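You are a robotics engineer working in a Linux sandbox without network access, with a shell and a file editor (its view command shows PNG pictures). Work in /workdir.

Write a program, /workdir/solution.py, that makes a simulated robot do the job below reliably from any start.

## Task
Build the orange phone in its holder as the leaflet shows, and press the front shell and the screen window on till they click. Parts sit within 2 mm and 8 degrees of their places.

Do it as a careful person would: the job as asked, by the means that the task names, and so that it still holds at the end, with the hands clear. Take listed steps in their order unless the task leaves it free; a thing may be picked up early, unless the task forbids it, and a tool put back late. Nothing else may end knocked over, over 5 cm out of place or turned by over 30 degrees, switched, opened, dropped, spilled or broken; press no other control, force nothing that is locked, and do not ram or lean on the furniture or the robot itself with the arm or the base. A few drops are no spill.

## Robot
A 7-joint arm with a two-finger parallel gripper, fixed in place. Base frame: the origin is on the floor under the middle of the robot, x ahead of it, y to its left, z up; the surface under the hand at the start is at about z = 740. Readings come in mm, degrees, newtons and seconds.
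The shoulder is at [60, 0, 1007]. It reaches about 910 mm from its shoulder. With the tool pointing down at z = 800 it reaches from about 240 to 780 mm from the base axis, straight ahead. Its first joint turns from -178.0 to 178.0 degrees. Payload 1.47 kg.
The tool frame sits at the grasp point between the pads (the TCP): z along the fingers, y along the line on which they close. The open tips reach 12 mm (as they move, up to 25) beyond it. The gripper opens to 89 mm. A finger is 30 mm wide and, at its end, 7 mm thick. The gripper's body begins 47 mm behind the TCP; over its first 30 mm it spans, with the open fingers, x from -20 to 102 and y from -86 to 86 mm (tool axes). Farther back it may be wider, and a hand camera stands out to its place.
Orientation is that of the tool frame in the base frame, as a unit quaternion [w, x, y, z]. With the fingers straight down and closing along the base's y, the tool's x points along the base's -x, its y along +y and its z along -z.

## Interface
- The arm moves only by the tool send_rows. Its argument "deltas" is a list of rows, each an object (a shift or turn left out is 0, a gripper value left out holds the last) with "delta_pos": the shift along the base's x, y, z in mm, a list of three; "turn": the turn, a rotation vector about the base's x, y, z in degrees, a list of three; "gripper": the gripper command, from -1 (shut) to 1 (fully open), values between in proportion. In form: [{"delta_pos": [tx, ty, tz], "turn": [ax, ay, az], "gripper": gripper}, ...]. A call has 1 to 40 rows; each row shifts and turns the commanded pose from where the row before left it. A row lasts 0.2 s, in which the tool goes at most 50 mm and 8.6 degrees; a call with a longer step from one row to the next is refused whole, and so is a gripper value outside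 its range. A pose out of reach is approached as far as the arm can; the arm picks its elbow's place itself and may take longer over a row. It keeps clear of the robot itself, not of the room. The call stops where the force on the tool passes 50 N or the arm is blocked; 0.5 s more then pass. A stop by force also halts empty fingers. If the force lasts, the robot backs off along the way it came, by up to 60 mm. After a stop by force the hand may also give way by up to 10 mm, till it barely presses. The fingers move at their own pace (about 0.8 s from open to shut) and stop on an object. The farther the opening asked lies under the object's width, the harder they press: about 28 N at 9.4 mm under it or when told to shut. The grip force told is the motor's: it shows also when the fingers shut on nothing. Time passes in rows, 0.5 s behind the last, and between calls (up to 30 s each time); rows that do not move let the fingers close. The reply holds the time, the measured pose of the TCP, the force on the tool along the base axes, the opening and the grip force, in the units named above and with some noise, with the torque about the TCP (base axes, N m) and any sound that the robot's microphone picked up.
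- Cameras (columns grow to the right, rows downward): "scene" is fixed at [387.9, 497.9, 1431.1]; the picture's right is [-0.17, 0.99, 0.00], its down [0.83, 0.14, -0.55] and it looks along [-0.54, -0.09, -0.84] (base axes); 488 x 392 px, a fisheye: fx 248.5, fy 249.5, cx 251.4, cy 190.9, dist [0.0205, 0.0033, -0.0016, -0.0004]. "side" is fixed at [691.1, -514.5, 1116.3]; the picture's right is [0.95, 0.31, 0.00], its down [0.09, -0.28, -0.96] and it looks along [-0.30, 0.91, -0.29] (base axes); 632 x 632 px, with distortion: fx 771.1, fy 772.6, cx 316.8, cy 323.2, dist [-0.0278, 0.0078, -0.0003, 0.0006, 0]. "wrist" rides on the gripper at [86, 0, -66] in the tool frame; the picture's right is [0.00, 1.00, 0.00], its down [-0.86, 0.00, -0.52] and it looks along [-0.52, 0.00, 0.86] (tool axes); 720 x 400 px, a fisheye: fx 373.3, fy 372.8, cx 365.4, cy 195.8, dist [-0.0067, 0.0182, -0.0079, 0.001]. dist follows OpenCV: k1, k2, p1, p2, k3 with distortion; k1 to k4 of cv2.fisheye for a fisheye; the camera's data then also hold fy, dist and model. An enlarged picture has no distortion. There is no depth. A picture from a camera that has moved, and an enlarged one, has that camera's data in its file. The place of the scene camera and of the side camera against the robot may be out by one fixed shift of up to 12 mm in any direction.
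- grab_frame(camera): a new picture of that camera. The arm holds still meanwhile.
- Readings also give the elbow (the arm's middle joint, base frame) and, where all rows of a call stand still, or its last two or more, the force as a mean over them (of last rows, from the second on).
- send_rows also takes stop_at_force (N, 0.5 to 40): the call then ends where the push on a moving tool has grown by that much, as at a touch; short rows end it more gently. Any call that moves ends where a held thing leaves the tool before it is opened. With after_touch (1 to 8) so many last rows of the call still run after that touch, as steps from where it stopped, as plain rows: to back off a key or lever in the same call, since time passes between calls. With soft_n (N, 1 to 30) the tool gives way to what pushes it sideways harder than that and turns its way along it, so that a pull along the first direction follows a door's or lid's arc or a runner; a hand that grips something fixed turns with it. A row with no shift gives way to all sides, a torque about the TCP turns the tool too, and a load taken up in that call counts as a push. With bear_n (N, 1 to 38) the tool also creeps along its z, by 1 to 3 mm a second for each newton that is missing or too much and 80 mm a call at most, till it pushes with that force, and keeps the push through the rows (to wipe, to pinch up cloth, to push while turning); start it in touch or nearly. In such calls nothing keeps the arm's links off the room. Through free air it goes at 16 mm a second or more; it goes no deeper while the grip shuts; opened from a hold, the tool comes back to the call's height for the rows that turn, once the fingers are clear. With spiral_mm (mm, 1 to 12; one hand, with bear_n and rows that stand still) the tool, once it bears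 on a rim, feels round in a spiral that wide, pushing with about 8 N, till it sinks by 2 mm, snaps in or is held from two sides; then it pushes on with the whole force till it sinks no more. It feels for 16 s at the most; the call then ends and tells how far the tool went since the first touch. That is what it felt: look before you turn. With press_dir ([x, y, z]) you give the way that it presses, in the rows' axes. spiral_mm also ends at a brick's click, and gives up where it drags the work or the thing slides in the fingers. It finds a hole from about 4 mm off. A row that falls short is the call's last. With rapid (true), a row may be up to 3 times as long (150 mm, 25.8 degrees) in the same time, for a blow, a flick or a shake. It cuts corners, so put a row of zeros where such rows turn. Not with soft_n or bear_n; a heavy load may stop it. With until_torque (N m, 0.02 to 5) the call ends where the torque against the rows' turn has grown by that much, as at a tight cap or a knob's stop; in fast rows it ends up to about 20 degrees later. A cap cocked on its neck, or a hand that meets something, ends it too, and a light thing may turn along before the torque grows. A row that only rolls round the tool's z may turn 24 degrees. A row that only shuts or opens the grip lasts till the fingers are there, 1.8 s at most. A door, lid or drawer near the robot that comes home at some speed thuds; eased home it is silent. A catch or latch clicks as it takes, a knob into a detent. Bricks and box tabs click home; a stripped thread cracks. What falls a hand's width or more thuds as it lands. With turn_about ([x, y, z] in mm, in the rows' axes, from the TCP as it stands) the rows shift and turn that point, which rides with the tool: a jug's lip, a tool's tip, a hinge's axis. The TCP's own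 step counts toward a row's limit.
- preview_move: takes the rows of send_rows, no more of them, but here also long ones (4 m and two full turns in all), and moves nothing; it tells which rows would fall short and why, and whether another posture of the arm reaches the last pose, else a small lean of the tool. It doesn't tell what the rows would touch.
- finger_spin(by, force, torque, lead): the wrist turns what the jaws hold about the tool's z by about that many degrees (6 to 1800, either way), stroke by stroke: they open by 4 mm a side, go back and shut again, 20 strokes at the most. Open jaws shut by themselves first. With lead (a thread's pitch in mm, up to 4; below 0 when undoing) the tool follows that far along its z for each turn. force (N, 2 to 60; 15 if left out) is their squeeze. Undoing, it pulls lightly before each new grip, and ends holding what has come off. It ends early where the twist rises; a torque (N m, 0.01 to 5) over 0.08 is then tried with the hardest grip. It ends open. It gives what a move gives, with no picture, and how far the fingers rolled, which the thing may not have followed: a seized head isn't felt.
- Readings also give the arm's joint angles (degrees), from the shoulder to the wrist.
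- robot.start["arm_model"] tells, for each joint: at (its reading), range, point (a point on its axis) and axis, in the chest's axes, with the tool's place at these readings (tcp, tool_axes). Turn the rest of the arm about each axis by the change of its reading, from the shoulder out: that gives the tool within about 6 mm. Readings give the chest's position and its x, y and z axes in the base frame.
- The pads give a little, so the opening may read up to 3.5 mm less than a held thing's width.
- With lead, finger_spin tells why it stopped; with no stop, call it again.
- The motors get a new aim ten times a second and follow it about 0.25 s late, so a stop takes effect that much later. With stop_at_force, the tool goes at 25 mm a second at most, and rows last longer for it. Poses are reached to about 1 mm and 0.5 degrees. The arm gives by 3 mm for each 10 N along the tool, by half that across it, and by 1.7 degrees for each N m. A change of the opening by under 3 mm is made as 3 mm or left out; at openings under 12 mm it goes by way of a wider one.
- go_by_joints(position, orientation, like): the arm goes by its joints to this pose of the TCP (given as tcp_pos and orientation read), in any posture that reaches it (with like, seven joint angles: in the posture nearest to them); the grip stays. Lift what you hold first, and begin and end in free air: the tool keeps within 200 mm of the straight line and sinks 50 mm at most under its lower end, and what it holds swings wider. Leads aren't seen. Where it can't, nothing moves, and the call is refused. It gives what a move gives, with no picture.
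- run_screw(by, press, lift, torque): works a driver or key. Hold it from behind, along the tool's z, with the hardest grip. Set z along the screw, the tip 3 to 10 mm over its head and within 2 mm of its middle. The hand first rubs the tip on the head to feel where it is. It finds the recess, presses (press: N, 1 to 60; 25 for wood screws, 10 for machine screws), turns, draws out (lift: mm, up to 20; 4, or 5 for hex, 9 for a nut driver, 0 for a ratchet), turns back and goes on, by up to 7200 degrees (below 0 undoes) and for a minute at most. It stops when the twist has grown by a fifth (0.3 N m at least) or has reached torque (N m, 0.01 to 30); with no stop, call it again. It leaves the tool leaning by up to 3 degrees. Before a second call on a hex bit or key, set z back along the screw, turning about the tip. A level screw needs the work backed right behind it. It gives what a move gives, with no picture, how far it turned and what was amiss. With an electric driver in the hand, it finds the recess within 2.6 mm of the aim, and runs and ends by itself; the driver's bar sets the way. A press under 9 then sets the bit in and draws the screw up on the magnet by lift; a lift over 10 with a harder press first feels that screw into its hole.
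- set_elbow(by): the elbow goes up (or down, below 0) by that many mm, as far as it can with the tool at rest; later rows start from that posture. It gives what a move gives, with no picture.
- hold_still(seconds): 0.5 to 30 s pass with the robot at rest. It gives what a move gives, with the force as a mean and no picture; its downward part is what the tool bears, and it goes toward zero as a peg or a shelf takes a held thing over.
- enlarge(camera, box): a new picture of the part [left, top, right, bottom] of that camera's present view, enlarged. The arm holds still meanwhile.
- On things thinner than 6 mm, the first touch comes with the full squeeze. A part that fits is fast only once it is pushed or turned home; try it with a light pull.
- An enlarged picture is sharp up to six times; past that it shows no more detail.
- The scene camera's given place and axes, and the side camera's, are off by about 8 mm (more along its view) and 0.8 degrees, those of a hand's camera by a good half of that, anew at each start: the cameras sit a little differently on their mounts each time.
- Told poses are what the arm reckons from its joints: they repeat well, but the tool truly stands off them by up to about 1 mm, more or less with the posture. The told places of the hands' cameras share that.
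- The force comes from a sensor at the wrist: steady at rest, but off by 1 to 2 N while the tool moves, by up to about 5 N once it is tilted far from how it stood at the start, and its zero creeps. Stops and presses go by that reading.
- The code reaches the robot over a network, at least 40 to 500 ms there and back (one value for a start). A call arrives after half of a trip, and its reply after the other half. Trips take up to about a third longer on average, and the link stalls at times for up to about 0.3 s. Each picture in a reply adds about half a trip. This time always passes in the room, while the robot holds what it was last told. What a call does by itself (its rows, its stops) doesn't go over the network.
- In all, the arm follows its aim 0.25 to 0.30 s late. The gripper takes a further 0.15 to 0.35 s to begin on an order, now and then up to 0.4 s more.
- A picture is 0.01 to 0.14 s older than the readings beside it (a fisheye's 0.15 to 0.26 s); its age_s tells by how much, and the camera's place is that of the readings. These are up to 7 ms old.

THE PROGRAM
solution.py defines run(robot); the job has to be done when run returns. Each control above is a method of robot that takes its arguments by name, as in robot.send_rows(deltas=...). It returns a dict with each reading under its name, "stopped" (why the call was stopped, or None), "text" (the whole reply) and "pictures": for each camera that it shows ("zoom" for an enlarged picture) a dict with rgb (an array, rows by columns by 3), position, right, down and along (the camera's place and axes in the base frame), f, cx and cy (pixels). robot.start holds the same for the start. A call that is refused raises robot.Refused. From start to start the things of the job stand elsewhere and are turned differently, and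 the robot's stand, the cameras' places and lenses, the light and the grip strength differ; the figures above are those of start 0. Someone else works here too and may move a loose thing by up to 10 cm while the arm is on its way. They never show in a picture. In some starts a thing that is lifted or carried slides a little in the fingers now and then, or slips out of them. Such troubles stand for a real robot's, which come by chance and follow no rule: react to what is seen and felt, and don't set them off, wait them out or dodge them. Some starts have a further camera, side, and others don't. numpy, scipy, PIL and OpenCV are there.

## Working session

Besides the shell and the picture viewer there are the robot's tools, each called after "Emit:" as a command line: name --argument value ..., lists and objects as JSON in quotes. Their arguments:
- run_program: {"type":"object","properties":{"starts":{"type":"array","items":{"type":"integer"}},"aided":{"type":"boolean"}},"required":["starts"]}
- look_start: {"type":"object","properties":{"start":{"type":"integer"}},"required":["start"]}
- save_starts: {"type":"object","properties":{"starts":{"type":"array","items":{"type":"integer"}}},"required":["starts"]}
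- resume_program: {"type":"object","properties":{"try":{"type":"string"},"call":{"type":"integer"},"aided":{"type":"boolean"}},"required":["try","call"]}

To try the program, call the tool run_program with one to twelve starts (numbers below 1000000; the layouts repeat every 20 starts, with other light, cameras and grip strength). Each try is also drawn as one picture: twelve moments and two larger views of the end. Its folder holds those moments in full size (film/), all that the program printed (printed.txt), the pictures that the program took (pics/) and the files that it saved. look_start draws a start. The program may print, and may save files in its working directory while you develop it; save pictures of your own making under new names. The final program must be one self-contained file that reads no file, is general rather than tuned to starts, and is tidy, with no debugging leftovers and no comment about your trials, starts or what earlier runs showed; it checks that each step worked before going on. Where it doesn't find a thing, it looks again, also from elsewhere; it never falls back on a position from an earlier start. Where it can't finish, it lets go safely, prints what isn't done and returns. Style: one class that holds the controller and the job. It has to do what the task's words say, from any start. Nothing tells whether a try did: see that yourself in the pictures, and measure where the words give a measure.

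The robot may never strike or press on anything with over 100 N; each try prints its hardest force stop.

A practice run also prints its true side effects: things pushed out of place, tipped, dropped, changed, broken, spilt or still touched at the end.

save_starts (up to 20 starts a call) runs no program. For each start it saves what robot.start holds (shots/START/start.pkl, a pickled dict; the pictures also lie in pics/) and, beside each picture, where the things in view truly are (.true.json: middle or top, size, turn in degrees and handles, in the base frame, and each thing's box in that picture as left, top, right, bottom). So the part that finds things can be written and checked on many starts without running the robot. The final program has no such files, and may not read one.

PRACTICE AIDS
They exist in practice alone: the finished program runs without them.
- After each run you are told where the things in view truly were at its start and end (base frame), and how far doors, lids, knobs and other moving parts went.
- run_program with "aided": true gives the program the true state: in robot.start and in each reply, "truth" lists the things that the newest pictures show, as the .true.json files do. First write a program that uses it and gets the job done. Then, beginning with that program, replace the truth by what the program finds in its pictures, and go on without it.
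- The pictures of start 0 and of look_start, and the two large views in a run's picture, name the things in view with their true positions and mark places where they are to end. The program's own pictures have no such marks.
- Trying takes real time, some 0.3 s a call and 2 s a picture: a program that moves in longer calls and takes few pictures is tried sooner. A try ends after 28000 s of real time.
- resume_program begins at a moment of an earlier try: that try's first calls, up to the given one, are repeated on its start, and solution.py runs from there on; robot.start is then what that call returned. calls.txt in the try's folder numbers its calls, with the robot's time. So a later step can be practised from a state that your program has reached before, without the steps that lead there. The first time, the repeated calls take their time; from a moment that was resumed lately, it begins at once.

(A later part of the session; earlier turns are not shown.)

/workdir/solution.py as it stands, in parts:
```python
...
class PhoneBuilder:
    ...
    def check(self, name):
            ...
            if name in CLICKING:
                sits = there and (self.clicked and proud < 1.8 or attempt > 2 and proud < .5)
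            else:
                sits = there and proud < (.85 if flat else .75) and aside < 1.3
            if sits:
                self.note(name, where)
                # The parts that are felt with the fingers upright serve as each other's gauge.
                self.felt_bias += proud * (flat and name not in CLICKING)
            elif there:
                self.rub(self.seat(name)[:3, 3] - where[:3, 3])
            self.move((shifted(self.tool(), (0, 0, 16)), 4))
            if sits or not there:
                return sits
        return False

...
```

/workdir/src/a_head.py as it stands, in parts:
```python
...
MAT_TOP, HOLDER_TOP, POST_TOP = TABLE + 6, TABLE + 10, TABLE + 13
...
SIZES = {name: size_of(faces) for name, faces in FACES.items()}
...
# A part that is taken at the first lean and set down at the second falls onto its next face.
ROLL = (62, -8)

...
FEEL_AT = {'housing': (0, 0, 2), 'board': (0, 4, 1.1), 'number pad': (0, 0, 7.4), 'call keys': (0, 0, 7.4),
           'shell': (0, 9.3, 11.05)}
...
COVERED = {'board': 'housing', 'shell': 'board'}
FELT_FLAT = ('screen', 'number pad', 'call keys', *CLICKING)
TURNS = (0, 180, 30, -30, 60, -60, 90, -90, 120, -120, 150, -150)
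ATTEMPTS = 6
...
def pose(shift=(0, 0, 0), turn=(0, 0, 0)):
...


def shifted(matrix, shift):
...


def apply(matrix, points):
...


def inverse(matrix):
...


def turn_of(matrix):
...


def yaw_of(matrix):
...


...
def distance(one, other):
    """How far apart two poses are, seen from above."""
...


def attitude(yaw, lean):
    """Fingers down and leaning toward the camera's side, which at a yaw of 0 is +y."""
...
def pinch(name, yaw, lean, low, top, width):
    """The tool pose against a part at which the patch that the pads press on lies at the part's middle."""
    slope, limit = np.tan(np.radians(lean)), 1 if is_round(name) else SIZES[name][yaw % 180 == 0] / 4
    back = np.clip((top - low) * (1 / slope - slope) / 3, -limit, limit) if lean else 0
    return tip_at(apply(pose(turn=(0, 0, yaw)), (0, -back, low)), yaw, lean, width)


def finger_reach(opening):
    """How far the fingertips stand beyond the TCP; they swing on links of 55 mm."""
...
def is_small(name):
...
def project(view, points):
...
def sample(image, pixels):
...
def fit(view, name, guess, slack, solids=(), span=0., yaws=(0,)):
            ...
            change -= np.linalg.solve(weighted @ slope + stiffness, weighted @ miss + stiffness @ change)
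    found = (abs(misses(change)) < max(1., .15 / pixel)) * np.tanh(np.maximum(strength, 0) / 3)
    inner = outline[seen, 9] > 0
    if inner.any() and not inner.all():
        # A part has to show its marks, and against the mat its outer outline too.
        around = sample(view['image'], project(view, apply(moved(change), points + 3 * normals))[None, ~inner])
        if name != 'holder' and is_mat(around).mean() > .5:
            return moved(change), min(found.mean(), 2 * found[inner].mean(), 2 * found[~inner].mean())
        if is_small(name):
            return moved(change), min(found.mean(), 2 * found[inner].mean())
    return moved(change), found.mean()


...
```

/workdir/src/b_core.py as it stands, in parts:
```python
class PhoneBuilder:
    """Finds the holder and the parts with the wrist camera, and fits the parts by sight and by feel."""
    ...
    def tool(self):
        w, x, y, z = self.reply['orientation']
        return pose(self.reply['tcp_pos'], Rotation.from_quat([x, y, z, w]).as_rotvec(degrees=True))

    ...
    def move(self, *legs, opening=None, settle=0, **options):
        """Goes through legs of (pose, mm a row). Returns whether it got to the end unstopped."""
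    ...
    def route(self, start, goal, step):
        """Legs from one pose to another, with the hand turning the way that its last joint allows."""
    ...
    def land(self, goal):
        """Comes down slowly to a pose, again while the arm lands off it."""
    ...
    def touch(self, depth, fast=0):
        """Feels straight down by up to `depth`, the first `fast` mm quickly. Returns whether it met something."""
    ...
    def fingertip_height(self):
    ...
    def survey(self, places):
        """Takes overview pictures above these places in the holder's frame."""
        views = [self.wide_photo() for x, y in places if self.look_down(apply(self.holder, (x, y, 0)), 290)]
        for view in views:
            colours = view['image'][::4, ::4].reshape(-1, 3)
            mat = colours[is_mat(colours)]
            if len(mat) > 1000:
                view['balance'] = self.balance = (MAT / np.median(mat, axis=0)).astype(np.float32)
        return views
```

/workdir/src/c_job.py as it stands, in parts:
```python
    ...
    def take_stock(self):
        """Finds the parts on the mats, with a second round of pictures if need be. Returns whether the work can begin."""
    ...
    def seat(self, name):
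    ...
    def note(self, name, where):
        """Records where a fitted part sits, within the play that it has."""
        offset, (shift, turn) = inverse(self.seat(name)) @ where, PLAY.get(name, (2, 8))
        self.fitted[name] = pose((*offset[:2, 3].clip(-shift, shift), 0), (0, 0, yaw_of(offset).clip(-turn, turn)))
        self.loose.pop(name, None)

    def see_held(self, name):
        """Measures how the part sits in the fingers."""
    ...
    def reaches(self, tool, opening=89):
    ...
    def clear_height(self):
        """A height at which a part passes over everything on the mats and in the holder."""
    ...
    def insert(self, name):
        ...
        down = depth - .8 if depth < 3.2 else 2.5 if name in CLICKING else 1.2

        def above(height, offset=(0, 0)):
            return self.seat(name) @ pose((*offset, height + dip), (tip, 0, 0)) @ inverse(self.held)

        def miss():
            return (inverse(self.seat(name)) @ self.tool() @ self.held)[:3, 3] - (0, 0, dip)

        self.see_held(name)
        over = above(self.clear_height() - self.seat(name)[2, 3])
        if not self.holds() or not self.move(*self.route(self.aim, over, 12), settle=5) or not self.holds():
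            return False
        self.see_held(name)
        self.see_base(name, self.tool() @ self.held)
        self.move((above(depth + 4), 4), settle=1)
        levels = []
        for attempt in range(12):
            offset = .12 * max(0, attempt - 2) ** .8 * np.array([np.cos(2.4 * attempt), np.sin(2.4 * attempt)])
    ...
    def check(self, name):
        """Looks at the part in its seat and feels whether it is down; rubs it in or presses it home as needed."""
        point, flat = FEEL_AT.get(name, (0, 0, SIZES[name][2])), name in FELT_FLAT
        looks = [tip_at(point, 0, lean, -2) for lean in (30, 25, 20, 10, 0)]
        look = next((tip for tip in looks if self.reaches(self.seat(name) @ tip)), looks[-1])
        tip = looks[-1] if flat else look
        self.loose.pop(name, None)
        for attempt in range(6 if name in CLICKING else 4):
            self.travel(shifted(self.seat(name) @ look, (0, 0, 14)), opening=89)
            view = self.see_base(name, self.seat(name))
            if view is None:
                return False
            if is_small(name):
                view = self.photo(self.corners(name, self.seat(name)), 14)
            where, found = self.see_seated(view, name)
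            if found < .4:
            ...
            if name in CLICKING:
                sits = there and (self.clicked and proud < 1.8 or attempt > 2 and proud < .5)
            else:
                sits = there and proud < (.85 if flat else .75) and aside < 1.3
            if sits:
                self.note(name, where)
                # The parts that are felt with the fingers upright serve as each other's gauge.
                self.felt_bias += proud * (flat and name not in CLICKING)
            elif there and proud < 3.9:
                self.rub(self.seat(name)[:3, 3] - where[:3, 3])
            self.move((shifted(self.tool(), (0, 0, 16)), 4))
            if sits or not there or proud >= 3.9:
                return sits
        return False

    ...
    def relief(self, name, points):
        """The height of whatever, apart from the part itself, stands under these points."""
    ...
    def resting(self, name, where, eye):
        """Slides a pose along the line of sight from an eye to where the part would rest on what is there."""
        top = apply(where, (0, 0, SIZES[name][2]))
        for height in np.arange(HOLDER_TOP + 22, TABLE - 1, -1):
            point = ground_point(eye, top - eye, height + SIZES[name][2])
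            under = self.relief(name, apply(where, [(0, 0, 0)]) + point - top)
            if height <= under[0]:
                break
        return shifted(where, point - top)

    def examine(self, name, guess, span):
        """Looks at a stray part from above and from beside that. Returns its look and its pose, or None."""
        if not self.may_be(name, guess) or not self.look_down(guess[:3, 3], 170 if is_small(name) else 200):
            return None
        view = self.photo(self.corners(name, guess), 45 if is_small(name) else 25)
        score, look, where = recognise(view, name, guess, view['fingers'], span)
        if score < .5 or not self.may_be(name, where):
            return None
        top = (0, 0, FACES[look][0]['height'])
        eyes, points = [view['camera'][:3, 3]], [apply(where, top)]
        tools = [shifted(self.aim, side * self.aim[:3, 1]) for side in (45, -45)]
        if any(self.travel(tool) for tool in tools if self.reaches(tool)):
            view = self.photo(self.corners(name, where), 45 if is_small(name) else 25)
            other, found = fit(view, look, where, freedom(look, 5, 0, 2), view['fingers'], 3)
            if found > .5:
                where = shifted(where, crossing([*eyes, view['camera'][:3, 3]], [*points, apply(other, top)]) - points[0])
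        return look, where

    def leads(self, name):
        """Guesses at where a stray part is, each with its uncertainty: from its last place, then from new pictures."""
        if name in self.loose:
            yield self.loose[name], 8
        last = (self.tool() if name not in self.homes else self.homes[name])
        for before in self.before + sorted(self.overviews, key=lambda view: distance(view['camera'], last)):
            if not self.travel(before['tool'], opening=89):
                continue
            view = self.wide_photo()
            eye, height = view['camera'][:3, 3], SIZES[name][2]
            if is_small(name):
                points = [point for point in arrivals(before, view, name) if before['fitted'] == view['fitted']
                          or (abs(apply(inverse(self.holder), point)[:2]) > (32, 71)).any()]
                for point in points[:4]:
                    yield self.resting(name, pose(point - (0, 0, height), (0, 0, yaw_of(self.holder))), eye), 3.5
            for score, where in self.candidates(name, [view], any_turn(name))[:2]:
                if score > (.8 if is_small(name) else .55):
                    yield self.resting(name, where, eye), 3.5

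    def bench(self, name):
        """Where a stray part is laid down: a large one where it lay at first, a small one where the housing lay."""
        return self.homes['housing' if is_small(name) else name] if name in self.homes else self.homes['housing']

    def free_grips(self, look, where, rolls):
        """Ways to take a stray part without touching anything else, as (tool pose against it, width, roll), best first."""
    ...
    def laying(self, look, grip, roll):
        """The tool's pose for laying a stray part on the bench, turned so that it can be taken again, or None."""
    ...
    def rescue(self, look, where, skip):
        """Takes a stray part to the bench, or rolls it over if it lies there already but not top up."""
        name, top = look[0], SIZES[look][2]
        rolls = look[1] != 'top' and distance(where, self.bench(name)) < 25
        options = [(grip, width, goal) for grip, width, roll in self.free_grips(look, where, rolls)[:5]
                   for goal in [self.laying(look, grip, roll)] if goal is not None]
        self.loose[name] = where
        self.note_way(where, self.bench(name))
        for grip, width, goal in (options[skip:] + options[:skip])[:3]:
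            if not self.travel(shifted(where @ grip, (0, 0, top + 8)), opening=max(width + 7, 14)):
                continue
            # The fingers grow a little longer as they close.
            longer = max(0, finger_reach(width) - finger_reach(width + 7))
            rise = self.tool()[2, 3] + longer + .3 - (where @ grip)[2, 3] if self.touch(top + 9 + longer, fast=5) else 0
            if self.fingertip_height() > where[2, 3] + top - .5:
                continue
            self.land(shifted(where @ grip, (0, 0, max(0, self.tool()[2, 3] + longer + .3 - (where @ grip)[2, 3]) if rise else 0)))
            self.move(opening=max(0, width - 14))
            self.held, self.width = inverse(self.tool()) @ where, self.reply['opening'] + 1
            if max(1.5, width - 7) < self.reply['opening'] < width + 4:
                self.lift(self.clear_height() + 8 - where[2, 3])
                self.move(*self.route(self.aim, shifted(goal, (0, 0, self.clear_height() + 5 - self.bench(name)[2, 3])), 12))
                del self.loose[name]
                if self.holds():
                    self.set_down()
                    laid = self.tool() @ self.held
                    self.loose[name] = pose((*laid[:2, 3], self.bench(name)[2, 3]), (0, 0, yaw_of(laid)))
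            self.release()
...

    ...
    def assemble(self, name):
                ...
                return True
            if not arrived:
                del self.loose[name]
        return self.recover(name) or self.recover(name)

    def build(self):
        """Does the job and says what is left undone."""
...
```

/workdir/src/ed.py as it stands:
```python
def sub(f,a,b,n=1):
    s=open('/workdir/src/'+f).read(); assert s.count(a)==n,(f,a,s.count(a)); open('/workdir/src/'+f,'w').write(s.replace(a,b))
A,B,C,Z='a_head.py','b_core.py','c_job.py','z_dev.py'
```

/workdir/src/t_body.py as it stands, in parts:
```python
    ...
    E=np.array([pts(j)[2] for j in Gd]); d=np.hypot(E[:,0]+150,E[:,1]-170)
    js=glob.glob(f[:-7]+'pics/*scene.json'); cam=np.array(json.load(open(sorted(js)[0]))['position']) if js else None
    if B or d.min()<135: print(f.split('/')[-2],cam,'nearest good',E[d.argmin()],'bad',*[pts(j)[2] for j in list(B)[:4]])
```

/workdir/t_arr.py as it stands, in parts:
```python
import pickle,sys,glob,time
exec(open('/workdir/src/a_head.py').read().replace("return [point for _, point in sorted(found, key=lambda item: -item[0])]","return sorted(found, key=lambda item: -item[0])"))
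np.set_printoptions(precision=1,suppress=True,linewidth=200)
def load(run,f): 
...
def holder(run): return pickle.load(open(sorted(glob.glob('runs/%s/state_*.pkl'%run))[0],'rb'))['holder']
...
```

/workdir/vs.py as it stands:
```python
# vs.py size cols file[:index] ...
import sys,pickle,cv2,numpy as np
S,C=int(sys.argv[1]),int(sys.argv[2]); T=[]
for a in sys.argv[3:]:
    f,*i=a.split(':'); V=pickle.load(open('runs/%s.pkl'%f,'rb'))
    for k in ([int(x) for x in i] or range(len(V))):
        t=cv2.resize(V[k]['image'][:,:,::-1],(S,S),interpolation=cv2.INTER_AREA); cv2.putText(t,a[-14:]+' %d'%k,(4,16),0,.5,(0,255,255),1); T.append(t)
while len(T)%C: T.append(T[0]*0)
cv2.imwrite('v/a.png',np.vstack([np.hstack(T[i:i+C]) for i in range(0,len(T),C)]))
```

```bash
cd /workdir; python - <<'EOF'
import pickle,cv2,numpy as np,glob
T=[]
for s in (0,3,4,9,11,16):
    st=pickle.load(open('shots/%d/start.pkl'%s,'rb')); p=st['pictures']
    im=p['side']['rgb'] if 'side' in p else p['scene']['rgb']
    T.append(cv2.resize(im,(500,500)))
cv2.imwrite('v/a.png',np.vstack([np.hstack(T[:3]),np.hstack(T[3:])])[:,:,::-1])
EOF
python vs.py 370 4 025_start80/survey_35 025_start84/survey_37 025_start91/survey_39; cp v/a.png v/b.png;  python - <<'EOF'
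import pickle,cv2,numpy as np,glob
T=[]
for s in (0,3,4,9,11,16):
    st=pickle.load(open('/workdir/shots/%d/start.pkl'%s,'rb')); p=st['pictures']
    im=p['side']['rgb'] if 'side' in p else p['scene']['rgb']
    T.append(cv2.resize(im,(500,500)))
cv2.imwrite('/workdir/v/a.png',np.vstack([np.hstack(T[:3]),np.hstack(T[3:])])[:,:,::-1])
EOF
```

```text
(no output)
```

View /workdir/v/a.png

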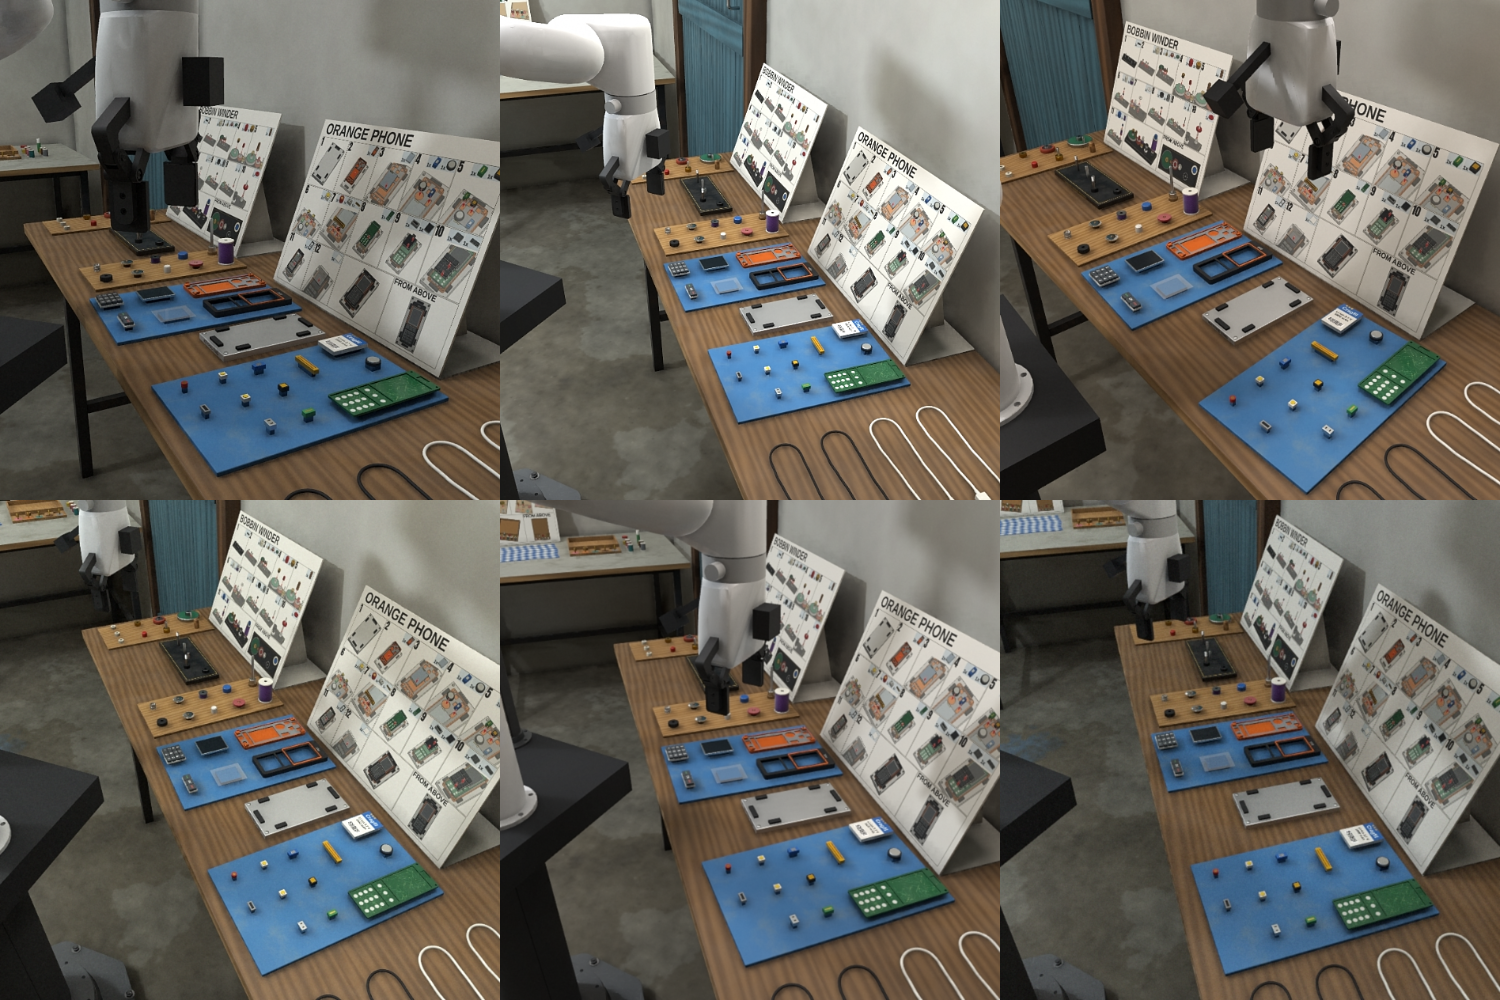

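View /workdir/v/b.png

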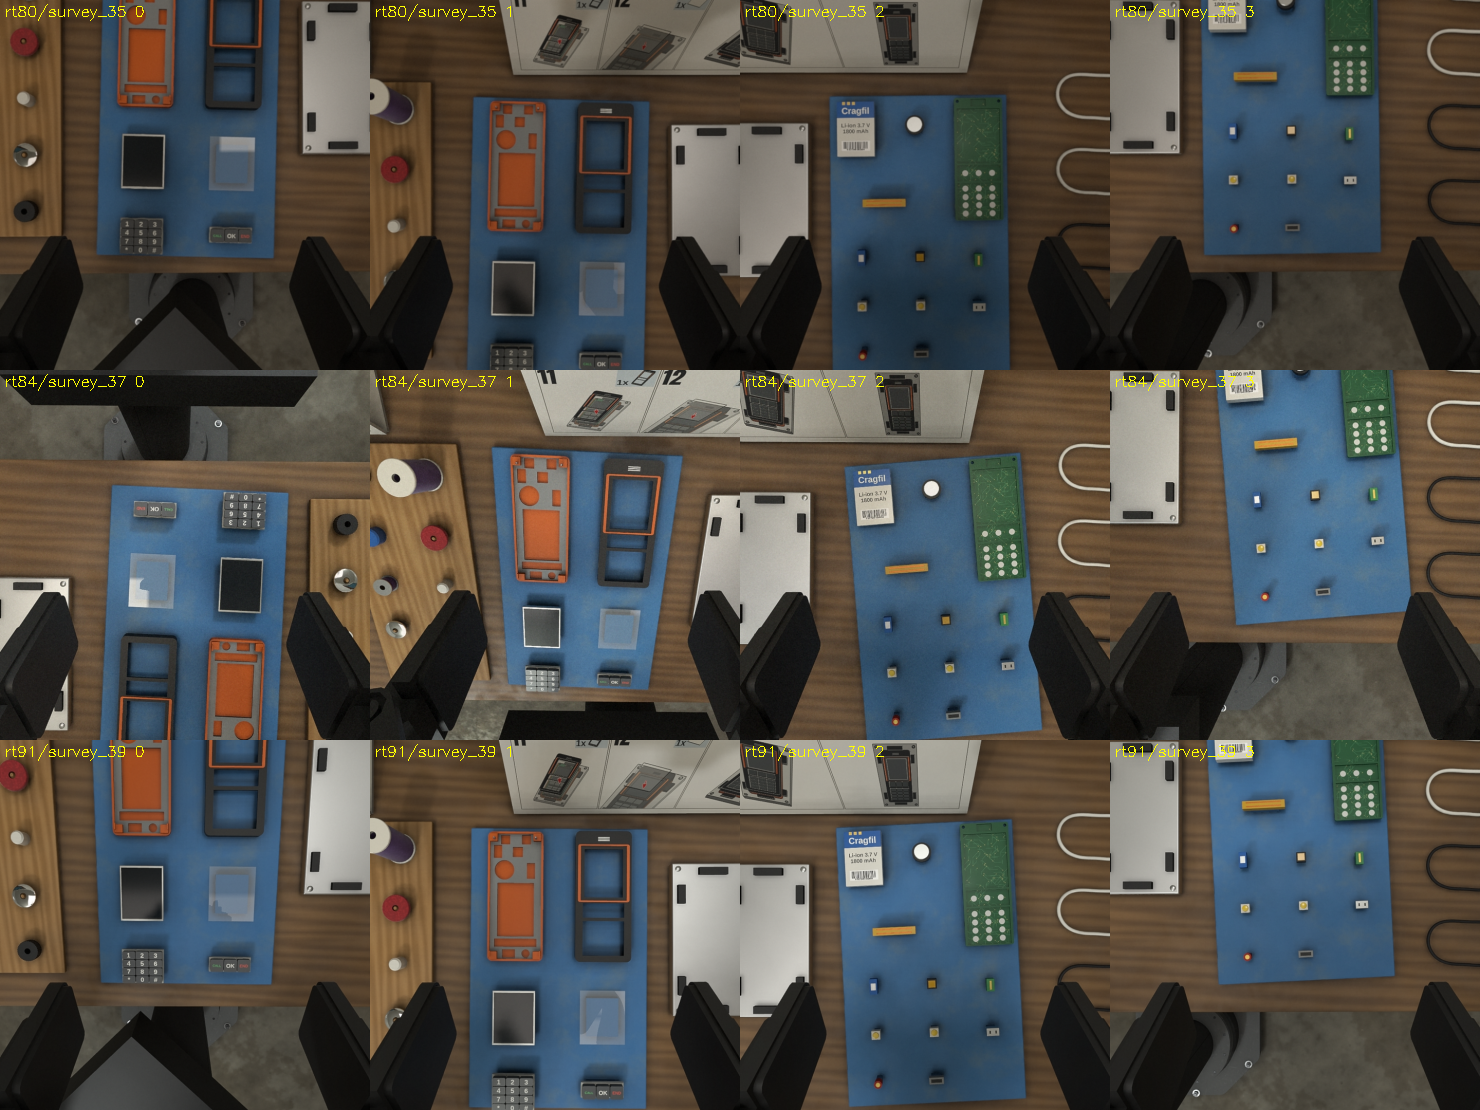

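```bash
cd /workdir; cat src/t_body.py | head -30; python - <<'EOF'
exec(open('/workdir/src/a_head.py').read())
import pickle
T=[]
for s in (0,4,11):
    st=pickle.load(open('shots/%d/start.pkl'%s,'rb')); p=st['pictures']['side']
    w,x,y,z=st['orientation']; tool=pose(st['tcp_pos'],Rotation.from_quat([x,y,z,w]).as_rotvec(degrees=True))
    cam=pose(p['position'],Rotation.from_matrix(np.c_[p['right'],p['down'],p['along']]).as_rotvec(degrees=True))
    v=dict(camera=cam,centre=np.array([p['cx'],p['cy']]),focal=np.array([p['f']]*2),fisheye=None)
    # picture of the tool's x-z plane
    X,Z=np.meshgrid(np.arange(-130,150,.5),np.arange(-300,50,.5))
    im=sample(p['rgb'],project(v,apply(tool,np.stack([X,X*0,Z],-1)))).astype(np.uint8)
    im=np.clip((im/255.)**.55*255,0,255).astype(np.uint8)
    for x in range(-120,150,20): cv2.line(im,(2*(x+130),0),(2*(x+130),700),(255,0,0) if x==0 else (0,120,0),1); cv2.putText(im,str(x),(2*(x+130)-12,690),0,.33,(255,255,0),1)
    for z in range(-280,50,40): cv2.line(im,(0,2*(z+300)),(560,2*(z+300)),(0,120,0),1); cv2.putText(im,str(z),(0,2*(z+300)),0,.4,(255,255,0),1)
    print(apply(inverse(tool),cam[:3,3]).round()); T.append(im)
cv2.imwrite('v/a.png',np.hstack(T)[:,:,::-1])
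EOF
```

```text
exec(open('/workdir/src/t_grip.py').read().split("if __name__")[0])
import glob
def pts(j):
    m=s['arm_model']; link=pose((0,0,1007)); P=[]
    for a,p,t in zip(np.array(m['axis']),np.array(m['point']),np.array(j)-m['at']):
        P.append(apply(link,p)); link=link@pose(p,a*t); link[:3,3]-=link[:3,:3]@p
    return np.array(P)
bad=set(); good=set()
for f in glob.glob('/workdir/runs/0[12]*/log.txt'):
    for l in open(f):
        m=re.search(r'o=\S+ \[([-\d, ]+)\]',l)
        if m: (bad if "robot's body" in l else good).add(tuple(int(x) for x in m[1].split(',')))
for j in sorted(bad): P=pts(j); print(j,P[2],P[3],P[4],P[6])
G=np.array(sorted(good)); E=np.array([pts(j)[3] for j in G]); print(len(G))
print('good, by j3'); 
for i in np.argsort(G[:,2])[:14]: print(G[i],E[i])
print('good, by elbow x')
for i in np.argsort(E[:,0])[:10]: print(G[i],E[i])
print('----')
import json,collections
for f in sorted(glob.glob('/workdir/runs/0[12]*/log.txt')):
    B=set();Gd=set()
    for l in open(f):
        m=re.search(r'o=\S+ \[([-\d, ]+)\]',l)
        if m: (B if "robot's body" in l else Gd).add(tuple(int(x) for x in m[1].split(',')))
    if not Gd: continue
    E=np.array([pts(j)[2] for j in Gd]); d=np.hypot(E[:,0]+150,E[:,1]-170)
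    js=glob.glob(f[:-7]+'pics/*scene.json'); cam=np.array(json.load(open(sorted(js)[0]))['position']) if js else None
    if B or d.min()<135: print(f.split('/')[-2],cam,'nearest good',E[d.argmin()],'bad',*[pts(j)[2] for j in list(B)[:4]])
[-230. -467. -114.]
[ 439. -463. -279.]
[-338. -589. -318.]
```

View /workdir/v/a.png

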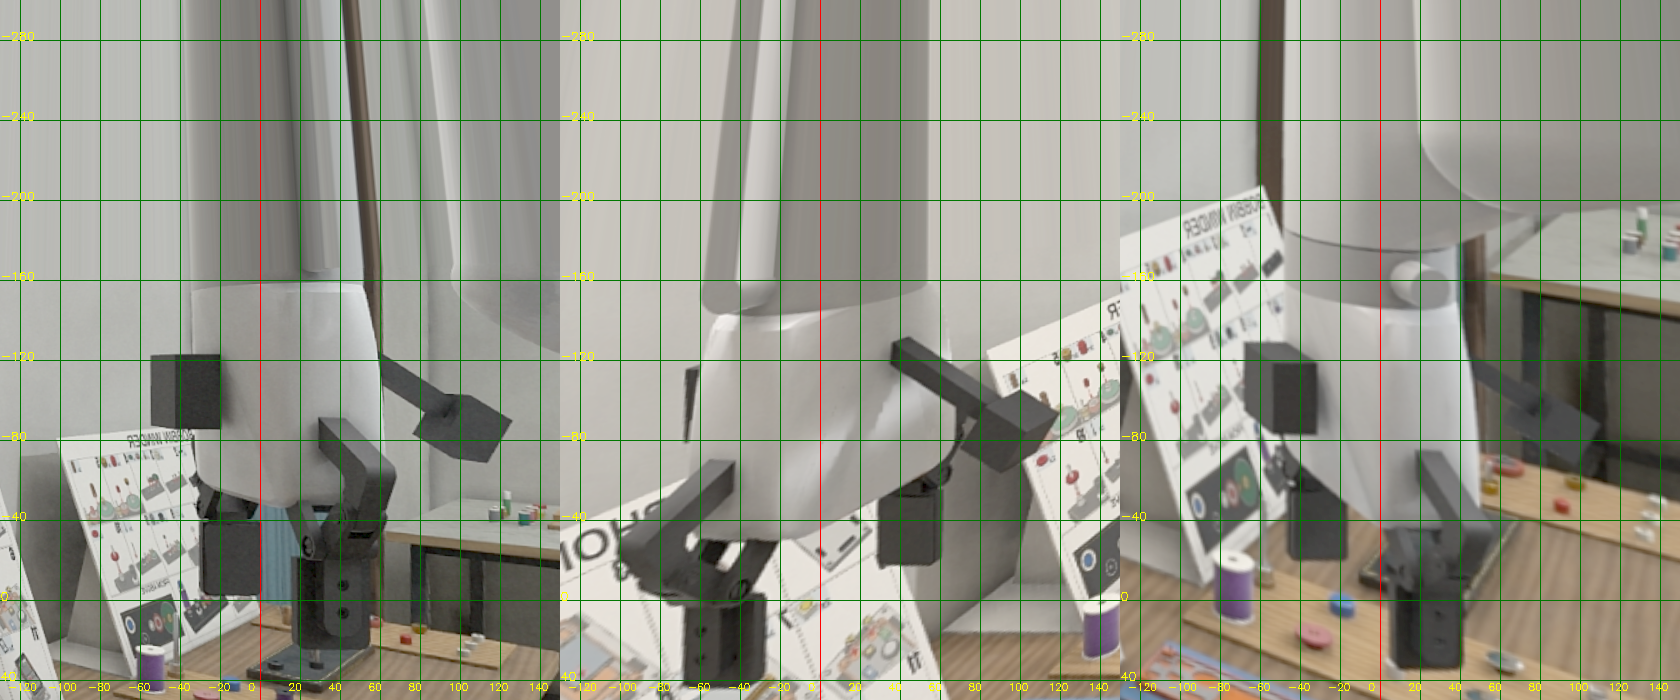

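```bash
cd /workdir/src; cat > e5.py <<'EOF'
from ed import *
sub(A,"ROLL = (62, -8)","ROLL = (58, -14)")
sub(A,"TURNS = (0, 180, 30, -30, 60, -60, 90, -90, 120, -120, 150, -150)","TURNS = (0, 180, 30, -30, 60, 90, -60, -90, 120, -120, 150, -150)")
sub(A,"/ 3, -limit, limit) if lean","/ 3, 0, limit) if lean")
sub(C,'''        return self.homes['housing' if is_small(name) else name] if name in self.homes else self.homes['housing']
''','''        if is_small(name):
            return self.homes['housing'] @ pose((0, -35, 0))
        return self.homes.get(name, self.homes['housing'])
''')
sub(C,'''            elif there and proud < 3.9:''','''            elif there:''')
sub(C,'''            if sits or not there or proud >= 3.9:''','''            if sits or not there:''')
sub(C,'''        self.loose.pop(name, None)
        for attempt in range(6 if''','''        for attempt in range(6 if''')
sub(C,'''        self.see_held(name)
        over = above(''','''        del self.loose[name]
        self.see_held(name)
        over = above(''')
sub(C,'''            if not arrived:
                del self.loose[name]
''','')
sub(C,'''            # The fingers grow a little longer as they close.
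            longer = max(0, finger_reach(width) - finger_reach(width + 7))
            rise = self.tool()[2, 3] + longer + .3 - (where @ grip)[2, 3] if self.touch(top + 9 + longer, fast=5) else 0
            if self.fingertip_height() > where[2, 3] + top - .5:
                continue
            self.land(shifted(where @ grip, (0, 0, max(0, self.tool()[2, 3] + longer + .3 - (where @ grip)[2, 3]) if rise else 0)))
''','''            self.touch(top + 9.5, fast=5)
            if self.fingertip_height() > where[2, 3] + top - .5:
                continue
            # The fingers grow a little longer as they close.
            lowest = self.tool()[2, 3] + .3 + max(0, finger_reach(width) - finger_reach(width + 7))
            self.land(shifted(where @ grip, (0, 0, max(0, lowest - (where @ grip)[2, 3]))))
''')
sub(C,'''- points[0])
        return look, where
''','''- points[0])
        on_post = any(distance(where, home) < 4 for home in self.homes.values())
        bare_post = on_post and look[1] != 'top' and apply(where, top)[2] < POST_TOP + 1.5
        return None if bare_post else (look, where)
''')
sub(C,'''        last = (self.tool() if name not in self.homes else self.homes[name])
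        for before in self.before + sorted(self.overviews, key=lambda view: distance(view['camera'], last)):''','''        home = self.homes.get(name, self.holder)
        for before in self.before + sorted(self.overviews, key=lambda view: distance(view['camera'], home)):''')
sub(C,'''            under = self.relief(name, apply(where, [(0, 0, 0)]) + point - top)
            if height <= under[0]:''','''            if height <= self.relief(name, point[None])[0]:''')
sub(C,"view['image'][::4, ::4]","view['image'][::4, ::4]",0)
EOF
python e5.py
cat > z_dev.py <<'EOF'


import pickle,os,sys,time,re
np.set_printoptions(precision=2,suppress=True,linewidth=200)
_fit=fit; _n=[0]; _B=[None]; _Q=[0]
def V(a): return '['+' '.join('%.2f'%x for x in a)+']'
def HP(M): R=inverse(_B[0].holder)@M; return V(R[:3,3])+V(turn_of(R))
def fit(view,name,guess,slack,solids=(),span=0.,yaws=(0,)):
    M,f=_fit(view,name,guess,slack,solids,span,yaws)
    if _Q[0]: return M,f
    _n[0]+=1; D=inverse(guess)@M; H=_B[0].holder; R=M if H is None else inverse(H)@M
    print('   fit#%d %s f=%.2f d=%s %s at %s %s'%(_n[0],name if isinstance(name,str) else '/'.join(name),f,V(D[:3,3]),V(turn_of(D)),V(R[:3,3]),V(turn_of(R))))
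    if 'id' not in view:
        view['id']=_n[0]; cv2.imwrite('img%04d.jpg'%_n[0],view['image'].astype(np.uint8)[:,:,::-1],[1,97])
    pickle.dump(dict(view={k:v for k,v in view.items() if k!='image'},name=name,guess=guess,slack=slack,solids=solids,span=span,yaws=yaws,M=M,f=f),open('fit%04d.pkl'%_n[0],'wb'))
    return M,f
_arr=arrivals
def arrivals(before,after,name):
    r=_arr(before,after,name); b=_B[0]; print('   arrivals#%d'%b.robot.n,[V(apply(inverse(b.holder),p)[:2]) for p in r[:5]])
    pickle.dump([before,after],open('survey_%d.pkl'%b.robot.n,'wb')); return r
_rec=recognise
def recognise(*a):
    r=_rec(*a); print('   recognise %.2f %s %s'%(r[0],r[1][1],HP(r[2]))); return r
NM={'phone cell':'cell','vibrator motor':'motor','rear camera':'camera','torch diode':'left diode','aerial strip':'aerial','mouthpiece capsule':'mouthpiece','main board':'board','phone screen':'screen','call key strip':'call keys','rear housing':'housing'}
class Spy:
    def __init__(s,r): s.r=r; s.Refused=r.Refused; s.start=r.start; s.n=0
    def __getattr__(s,k):
        def f(**kw):
            try: r=getattr(s.r,k)(**kw)
            except s.r.Refused as e: print('   REFUSED',k,e); raise
            s.n+=1
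            if r.get('truth') is not None and _B[0].cur:
                b=_B[0]; T=r['truth']; T=T['things'] if isinstance(T,dict) else T
                for t in T:
                    if NM.get(t['name'],t['name'])==b.cur.replace('right diode','left diode') and k=='enlarge':
                        print('   TRUE',V(apply(inverse(b.holder),t['centre'])),'yaw %.0f'%((t['yaw']-yaw_of(b.holder)+180)%360-180),'tilt',t.get('tilt'),t['foot_top_z'])
            if 'tcp_pos' in r and k!='enlarge':
                known={'stopped','text','clock','tcp_pos','orientation','contact_force','torque','opening','grip_force','joint angles','elbow','pictures','chest position','chest axes','truth','stops so far'}
                ex={a:str(b)[:90] for a,b in r.items() if a not in known and not a.startswith(('mean','joints allow','stopped in row'))}
                st=re.sub(r'stopped in row (\d+): the force on the tool changed by as much.*',r'T\1',r['stopped'] or '')[:330]
                print('      %d %s t=%.1f p=%s F=%s o=%s %s %s %s'%(s.n,k[:4],r['clock'],r['tcp_pos'],r['contact_force'],r['opening'],np.round(r['joint angles']).astype(int).tolist() if k!='send_rows' or len(kw['deltas'])>9 and 'stop_at_force' not in kw else '',st,ex or ''))
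            return r
        return f
def toss(b,name):
    g=b.rng; a=apply(inverse(b.holder),(b.tool()@b.held)[:3,3]); t=g.uniform(0,1); t=1 if g.uniform()<.3 else t
    p=a*(1-t)+apply(inverse(b.holder),b.seat(name)[:3,3])*t+(*g.uniform(-1,1,2)*(25 if is_small(name) else 12),0); p[1]=np.clip(p[1],-140,85 if is_small(name) else 45); p[2]=0
    for i in range(30):
        lean=g.choice([-30,-20,0,25,55]) if is_small(name) else np.degrees(np.arcsin(abs(b.held[0,2])))+g.uniform(-8,8)
        T=attitude(yaw_of(b.aim)-90+g.uniform(-1,1)*(50 if is_small(name) else 20),lean); T=shifted(T,apply(b.holder,p)-(T@b.held)[:3,3]); T[2,3]+=b.clear_height()-750+max(4,30*np.sin(np.radians(-lean)))
        if b.reaches(T): break
    print('TOSS',name,V(p),lean); del b.loose[name]
    b.move((shifted(b.aim,(0,0,15)),8),*b.route(shifted(b.aim,(0,0,15)),T,12),settle=2); b.move(opening=b.width+8); b.summary.append('toss'); return False
def wrap(b,k):
    o=getattr(b,k)
    def f(*a,**kw):
        if k=='rub' and b.held is None: print('   RUB',V(a[0]))
        if k in('assemble','pick','inspect','insert','check','recover'): print('%s %s'%(k.upper(),a[0]))
        if k=='release': print('RELEASE',b.cur)
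        if k=='rescue': print('RESCUE',a[0],HP(a[1]),a[2]); b.n_res+=1
        if k=='examine': print('EXAMINE',HP(a[1]),a[2])
        if k=='review' and a[0] in COVERED: print('REVIEW')
        if k=='assemble':
            if b.cur!=a[0]: b.n_ins=b.n_pick=b.n_res=0; b.t0=time.time()
            b.cur=a[0]
        if k in('assemble','check','recover'): save(b)
        if k=='candidates': _Q[0]=1
        if k=='pick': b.n_pick+=1
        if k=='insert' and a[0] in b.tosses: b.tosses.remove(a[0]); return toss(b,a[0])
        r=o(*a,**kw)
        _Q[0]=0
        if k=='rub' and b.held is not None: D=inverse(b.seat(b.cur))@b.tool()@b.held; print('   touch Wiggle part-seat %s %s'%(V(D[:3,3]),V(turn_of(D))))
        if k=='touch':
            extra='tip %.2f'%(b.fingertip_height()-b.holder[2,3])
            if b.held is not None:
                D=inverse(b.seat(b.cur))@b.tool()@b.held; extra='part-seat %s %s'%(V(D[:3,3]),V(turn_of(D))); b.n_ins+=1
            elif b.cur: extra+=' proud %.2f'%(b.fingertip_height()-apply(b.seat(b.cur),FEEL_AT.get(b.cur,(0,0,SIZES[b.cur][2])))[2]-b.felt_bias*(b.cur in FELT_FLAT))
            print('   touch',r,extra)
        elif k=='candidates': print('   cand',a[0],[('%.2f'%s,V((inverse(b.holder)@w)[:2,3]),round(yaw_of(inverse(b.holder)@w))) for s,w in r[:3]])
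        elif k=='inspect': print('   inspect',None if r is None else HP(r[0]))
        elif k=='examine': print('   examine',None if r is None else (r[0][1],HP(r[1])))
        elif k=='free_grips': print('   grips',[(round(yaw_of(g)-90),round(np.degrees(np.arccos(-g[2,2]))),'%.1f'%apply(g,(-15,0,finger_reach(w)))[2]) for g,w,_ in r[:6]])
        elif k=='pick':
            x=''
            if b.held is not None: x='low %.2f lean %.0f dz 0'%(apply(inverse(b.held),[(x,0,finger_reach(b.reply['opening'])) for x in(-15,15)])[:,2].min(),np.degrees(np.arcsin(b.held[0,2]))*1)
            print('   pick',r,x)
        elif k=='assemble':
            ok=a[0] in b.fitted
            print('=> %s %s off %s picks %d touches %d t=%.0f real %.0f'%(a[0],ok,V(b.fitted[a[0]][:2,3]) if ok else '',b.n_pick,b.n_ins,b.reply['clock'],time.time()-b.t0))
            if ok or not r: b.summary.append('%s%s:%d/%d%s'%('' if r else 'FAIL ',a[0][:7],b.n_pick,b.n_ins,'R%d'%b.n_res if b.n_res else ''))
        elif k=='calibrate': X=inverse(b.mount)@b.hand_eye; print('CAL',r,X[:3,3],turn_of(X),b.holder[:3,3])
        elif k=='take_stock': pickle.dump(b.overviews,open('survey_0.pkl','wb')); print('STOCK',len(b.homes),len(b.overviews))
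        elif k in('insert','find_holder','check','press','recover'): print('  ',k,r)
        if k=='insert' and not r: b.summary.append('LOST')
        if k=='assemble' and not r and GOON and a[0] not in('housing','board','shell'): b.fitted[a[0]]=np.eye(4); return True
        return r
    setattr(b,k,f)
GOON=True; TOSS=None
def save(b):
    d={k:v for k,v in b.__dict__.items() if k!='robot' and not callable(v) and k not in('overviews','reply','lens','before')}
    d['reply']={k:v for k,v in b.reply.items() if k!='pictures'}
    pickle.dump(d,open('state_%d.pkl'%b.robot.n,'wb')); print('   state',b.robot.n)
def run(robot):
    spy=Spy(robot)
    b=_B[0]=PhoneBuilder(spy); b.cur=None; b.summary=[]; b.rng=np.random.default_rng(int(robot.start['pictures']['wrist']['rgb'].sum()))
    b.tosses=list(TOSS(b.rng)) if TOSS else []
    for k in('assemble','pick','inspect','press','insert','release','check','touch','calibrate','find_holder','candidates','rub','recover','examine','rescue','review','free_grips','take_stock'): wrap(b,k)
    so=sys.stdout; sys.stdout=open('log.txt','w',buffering=1)
    try: b.build()
    except Exception:
        import traceback; traceback.print_exc(file=sys.stdout); b.summary.append('CRASH '+traceback.format_exc()[-300:])
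    finally:
        sys.stdout=so; print(' '.join(s for s in b.summary if not s.endswith((':1/1',':1/2'))),'| fitted',len(b.fitted))
EOF
cat > mk.sh <<'EOF'
#!/bin/bash
cd /workdir/src; { cat a_head.py b_core.py c_job.py z_dev.py; echo "$1"; } > ../solution.py; python -m py_compile ../solution.py
EOF
cat > t_rel.py <<'EOF'
exec(open('/workdir/src/t_grip.py').read().split("if __name__")[0])
import time,glob
np.set_printoptions(precision=1)
run='025_start91'; st=pickle.load(open('/workdir/runs/%s/'%run+sorted([f.split('/')[-1] for f in glob.glob('/workdir/runs/%s/state_*'%run)],key=lambda f:int(f[6:-4]))[14],'rb'))
b.holder=st['holder']; b.hand_eye=st['hand_eye']; b.elbow_side=st['elbow_side']
V=pickle.load(open('/workdir/runs/%s/survey_39.pkl'%run,'rb'))
b.survey=lambda places: V
t=time.time(); print(b.take_stock(),len(b.homes),time.time()-t)
for n,w in b.homes.items(): print(n,(inverse(b.holder)@w)[:3,3])
b.fitted=st['fitted']; print(list(b.fitted))
for n in b.fitted: b.loose.pop(n)
X,Y=np.meshgrid(np.arange(-300,300,.5),np.arange(130,-190,-.5)); P=apply(b.holder,np.c_[X.ravel(),Y.ravel(),X.ravel()*0])
R=np.concatenate([b.relief('right diode',P[i:i+30000]) for i in range(0,len(P),30000)]).reshape(X.shape)
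cv2.imwrite('/workdir/v/a.png',cv2.applyColorMap(np.uint8((R-738)*10),cv2.COLORMAP_JET))
for look,p,yaw in ((('right diode','back'),(48,15.6,-10),-49),(('right diode','top'),(17.5,43,4),-36),(('right diode','side'),(-210,10,-4),0)):
    w=b.holder@pose(p,(0,0,yaw)); t=time.time()
    if look[1]=='side': w=b.bench('motor')@pose(turn=(0,0,10))
    G=b.free_grips(look,w,look[1]=='side'); print(time.time()-t,[(round(yaw_of(g)-90),round(np.degrees(np.arccos(-g[2,2]))),'%.1f'%apply(g,(-15,0,finger_reach(ww)))[2],r) for g,ww,r in G])
    L=b.laying(look,G[0][0],G[0][2]); print((inverse(b.holder)@L)[:3,3],np.degrees(np.arccos(-L[2,2])),time.time()-t)
    print((inverse(b.holder)@b.resting('right diode',w,apply(b.holder,(100,0,290))))[:3,3],time.time()-t)
EOF
python t_rel.py
```

```text
True 18 51.62173509597778
housing [-207.3   46.2   -3.9]
cell [100.9  83.5   3.1]
motor [111.  -48.1   3.1]
ringer [160.5  90.5   3.1]
earphone connector [230.7 -45.9   3.1]
camera [170.7 -44.7   3.1]
left diode [113.2 -97.9   3.1]
right diode [172.9 -95.1   3.1]
mouthpiece [ 115.6 -147.6    3.1]
charging connector [232.6 -94.3   3.1]
aerial [132.3   9.4   3.1]
board [227.8  57.8   3.1]
earpiece [ 175.2 -144.9    3.1]
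screen [-208.6  -79.8    3.1]
number pad [-209.6 -156.1    3.1]
call keys [-117.6 -154.8    3.1]
shell [-115.9   44.9   -3.9]
window [-117.   -80.7    3.1]
['housing', 'cell', 'motor', 'ringer', 'earphone connector', 'camera', 'left diode']
0.26870250701904297 [(0, 20, '10.5', 0), (-180, 20, '11.0', 0), (-90, 20, '10.5', 0), (0, 32, '10.5', 0), (-180, 32, '10.5', 0), (-90, 32, '10.5', 0), (90, 32, '10.5', 0), (0, 45, '10.4', 0), (-180, 45, '10.4', 0), (-90, 45, '10.4', 0), (90, 45, '10.4', 0), (90, 20, '11.7', 0)]
[-207.7   14.5   38. ] 19.999356157394278 0.27812981605529785
[48.  15.6 -9.9] 0.39789485931396484
0.27396273612976074 [(-180, 20, '3.1', 0), (-180, 32, '3.4', 0), (-90, 32, '3.4', 0), (0, 20, '4.5', 0), (0, 32, '4.5', 0), (0, 45, '4.4', 0), (-90, 45, '4.4', 0), (90, 45, '4.4', 0), (-90, 20, '4.9', 0), (90, 32, '5.2', 0), (90, 20, '6.7', 0)]
[-207.7    7.9   30.7] 20.00064385840111 0.28494715690612793
[17.2 43.1  3.1] 0.365398645401001
0.29883909225463867 [(0, 20, '1.0', 0), (-180, 20, '1.0', 0), (-90, 20, '1.0', 0), (90, 20, '1.0', 0), (0, 32, '1.0', 0), (-180, 32, '1.0', 0), (-90, 32, '1.0', 0), (90, 32, '1.0', 0), (0, 45, '1.0', 0), (-180, 45, '1.0', 0), (-90, 45, '1.0', 0), (90, 45, '1.0', 0)]
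[-207.7   15.7   28.6] 19.999356157394278 0.30797266960144043
[-207.7   11.2   -3.9] 0.4147758483886719
```

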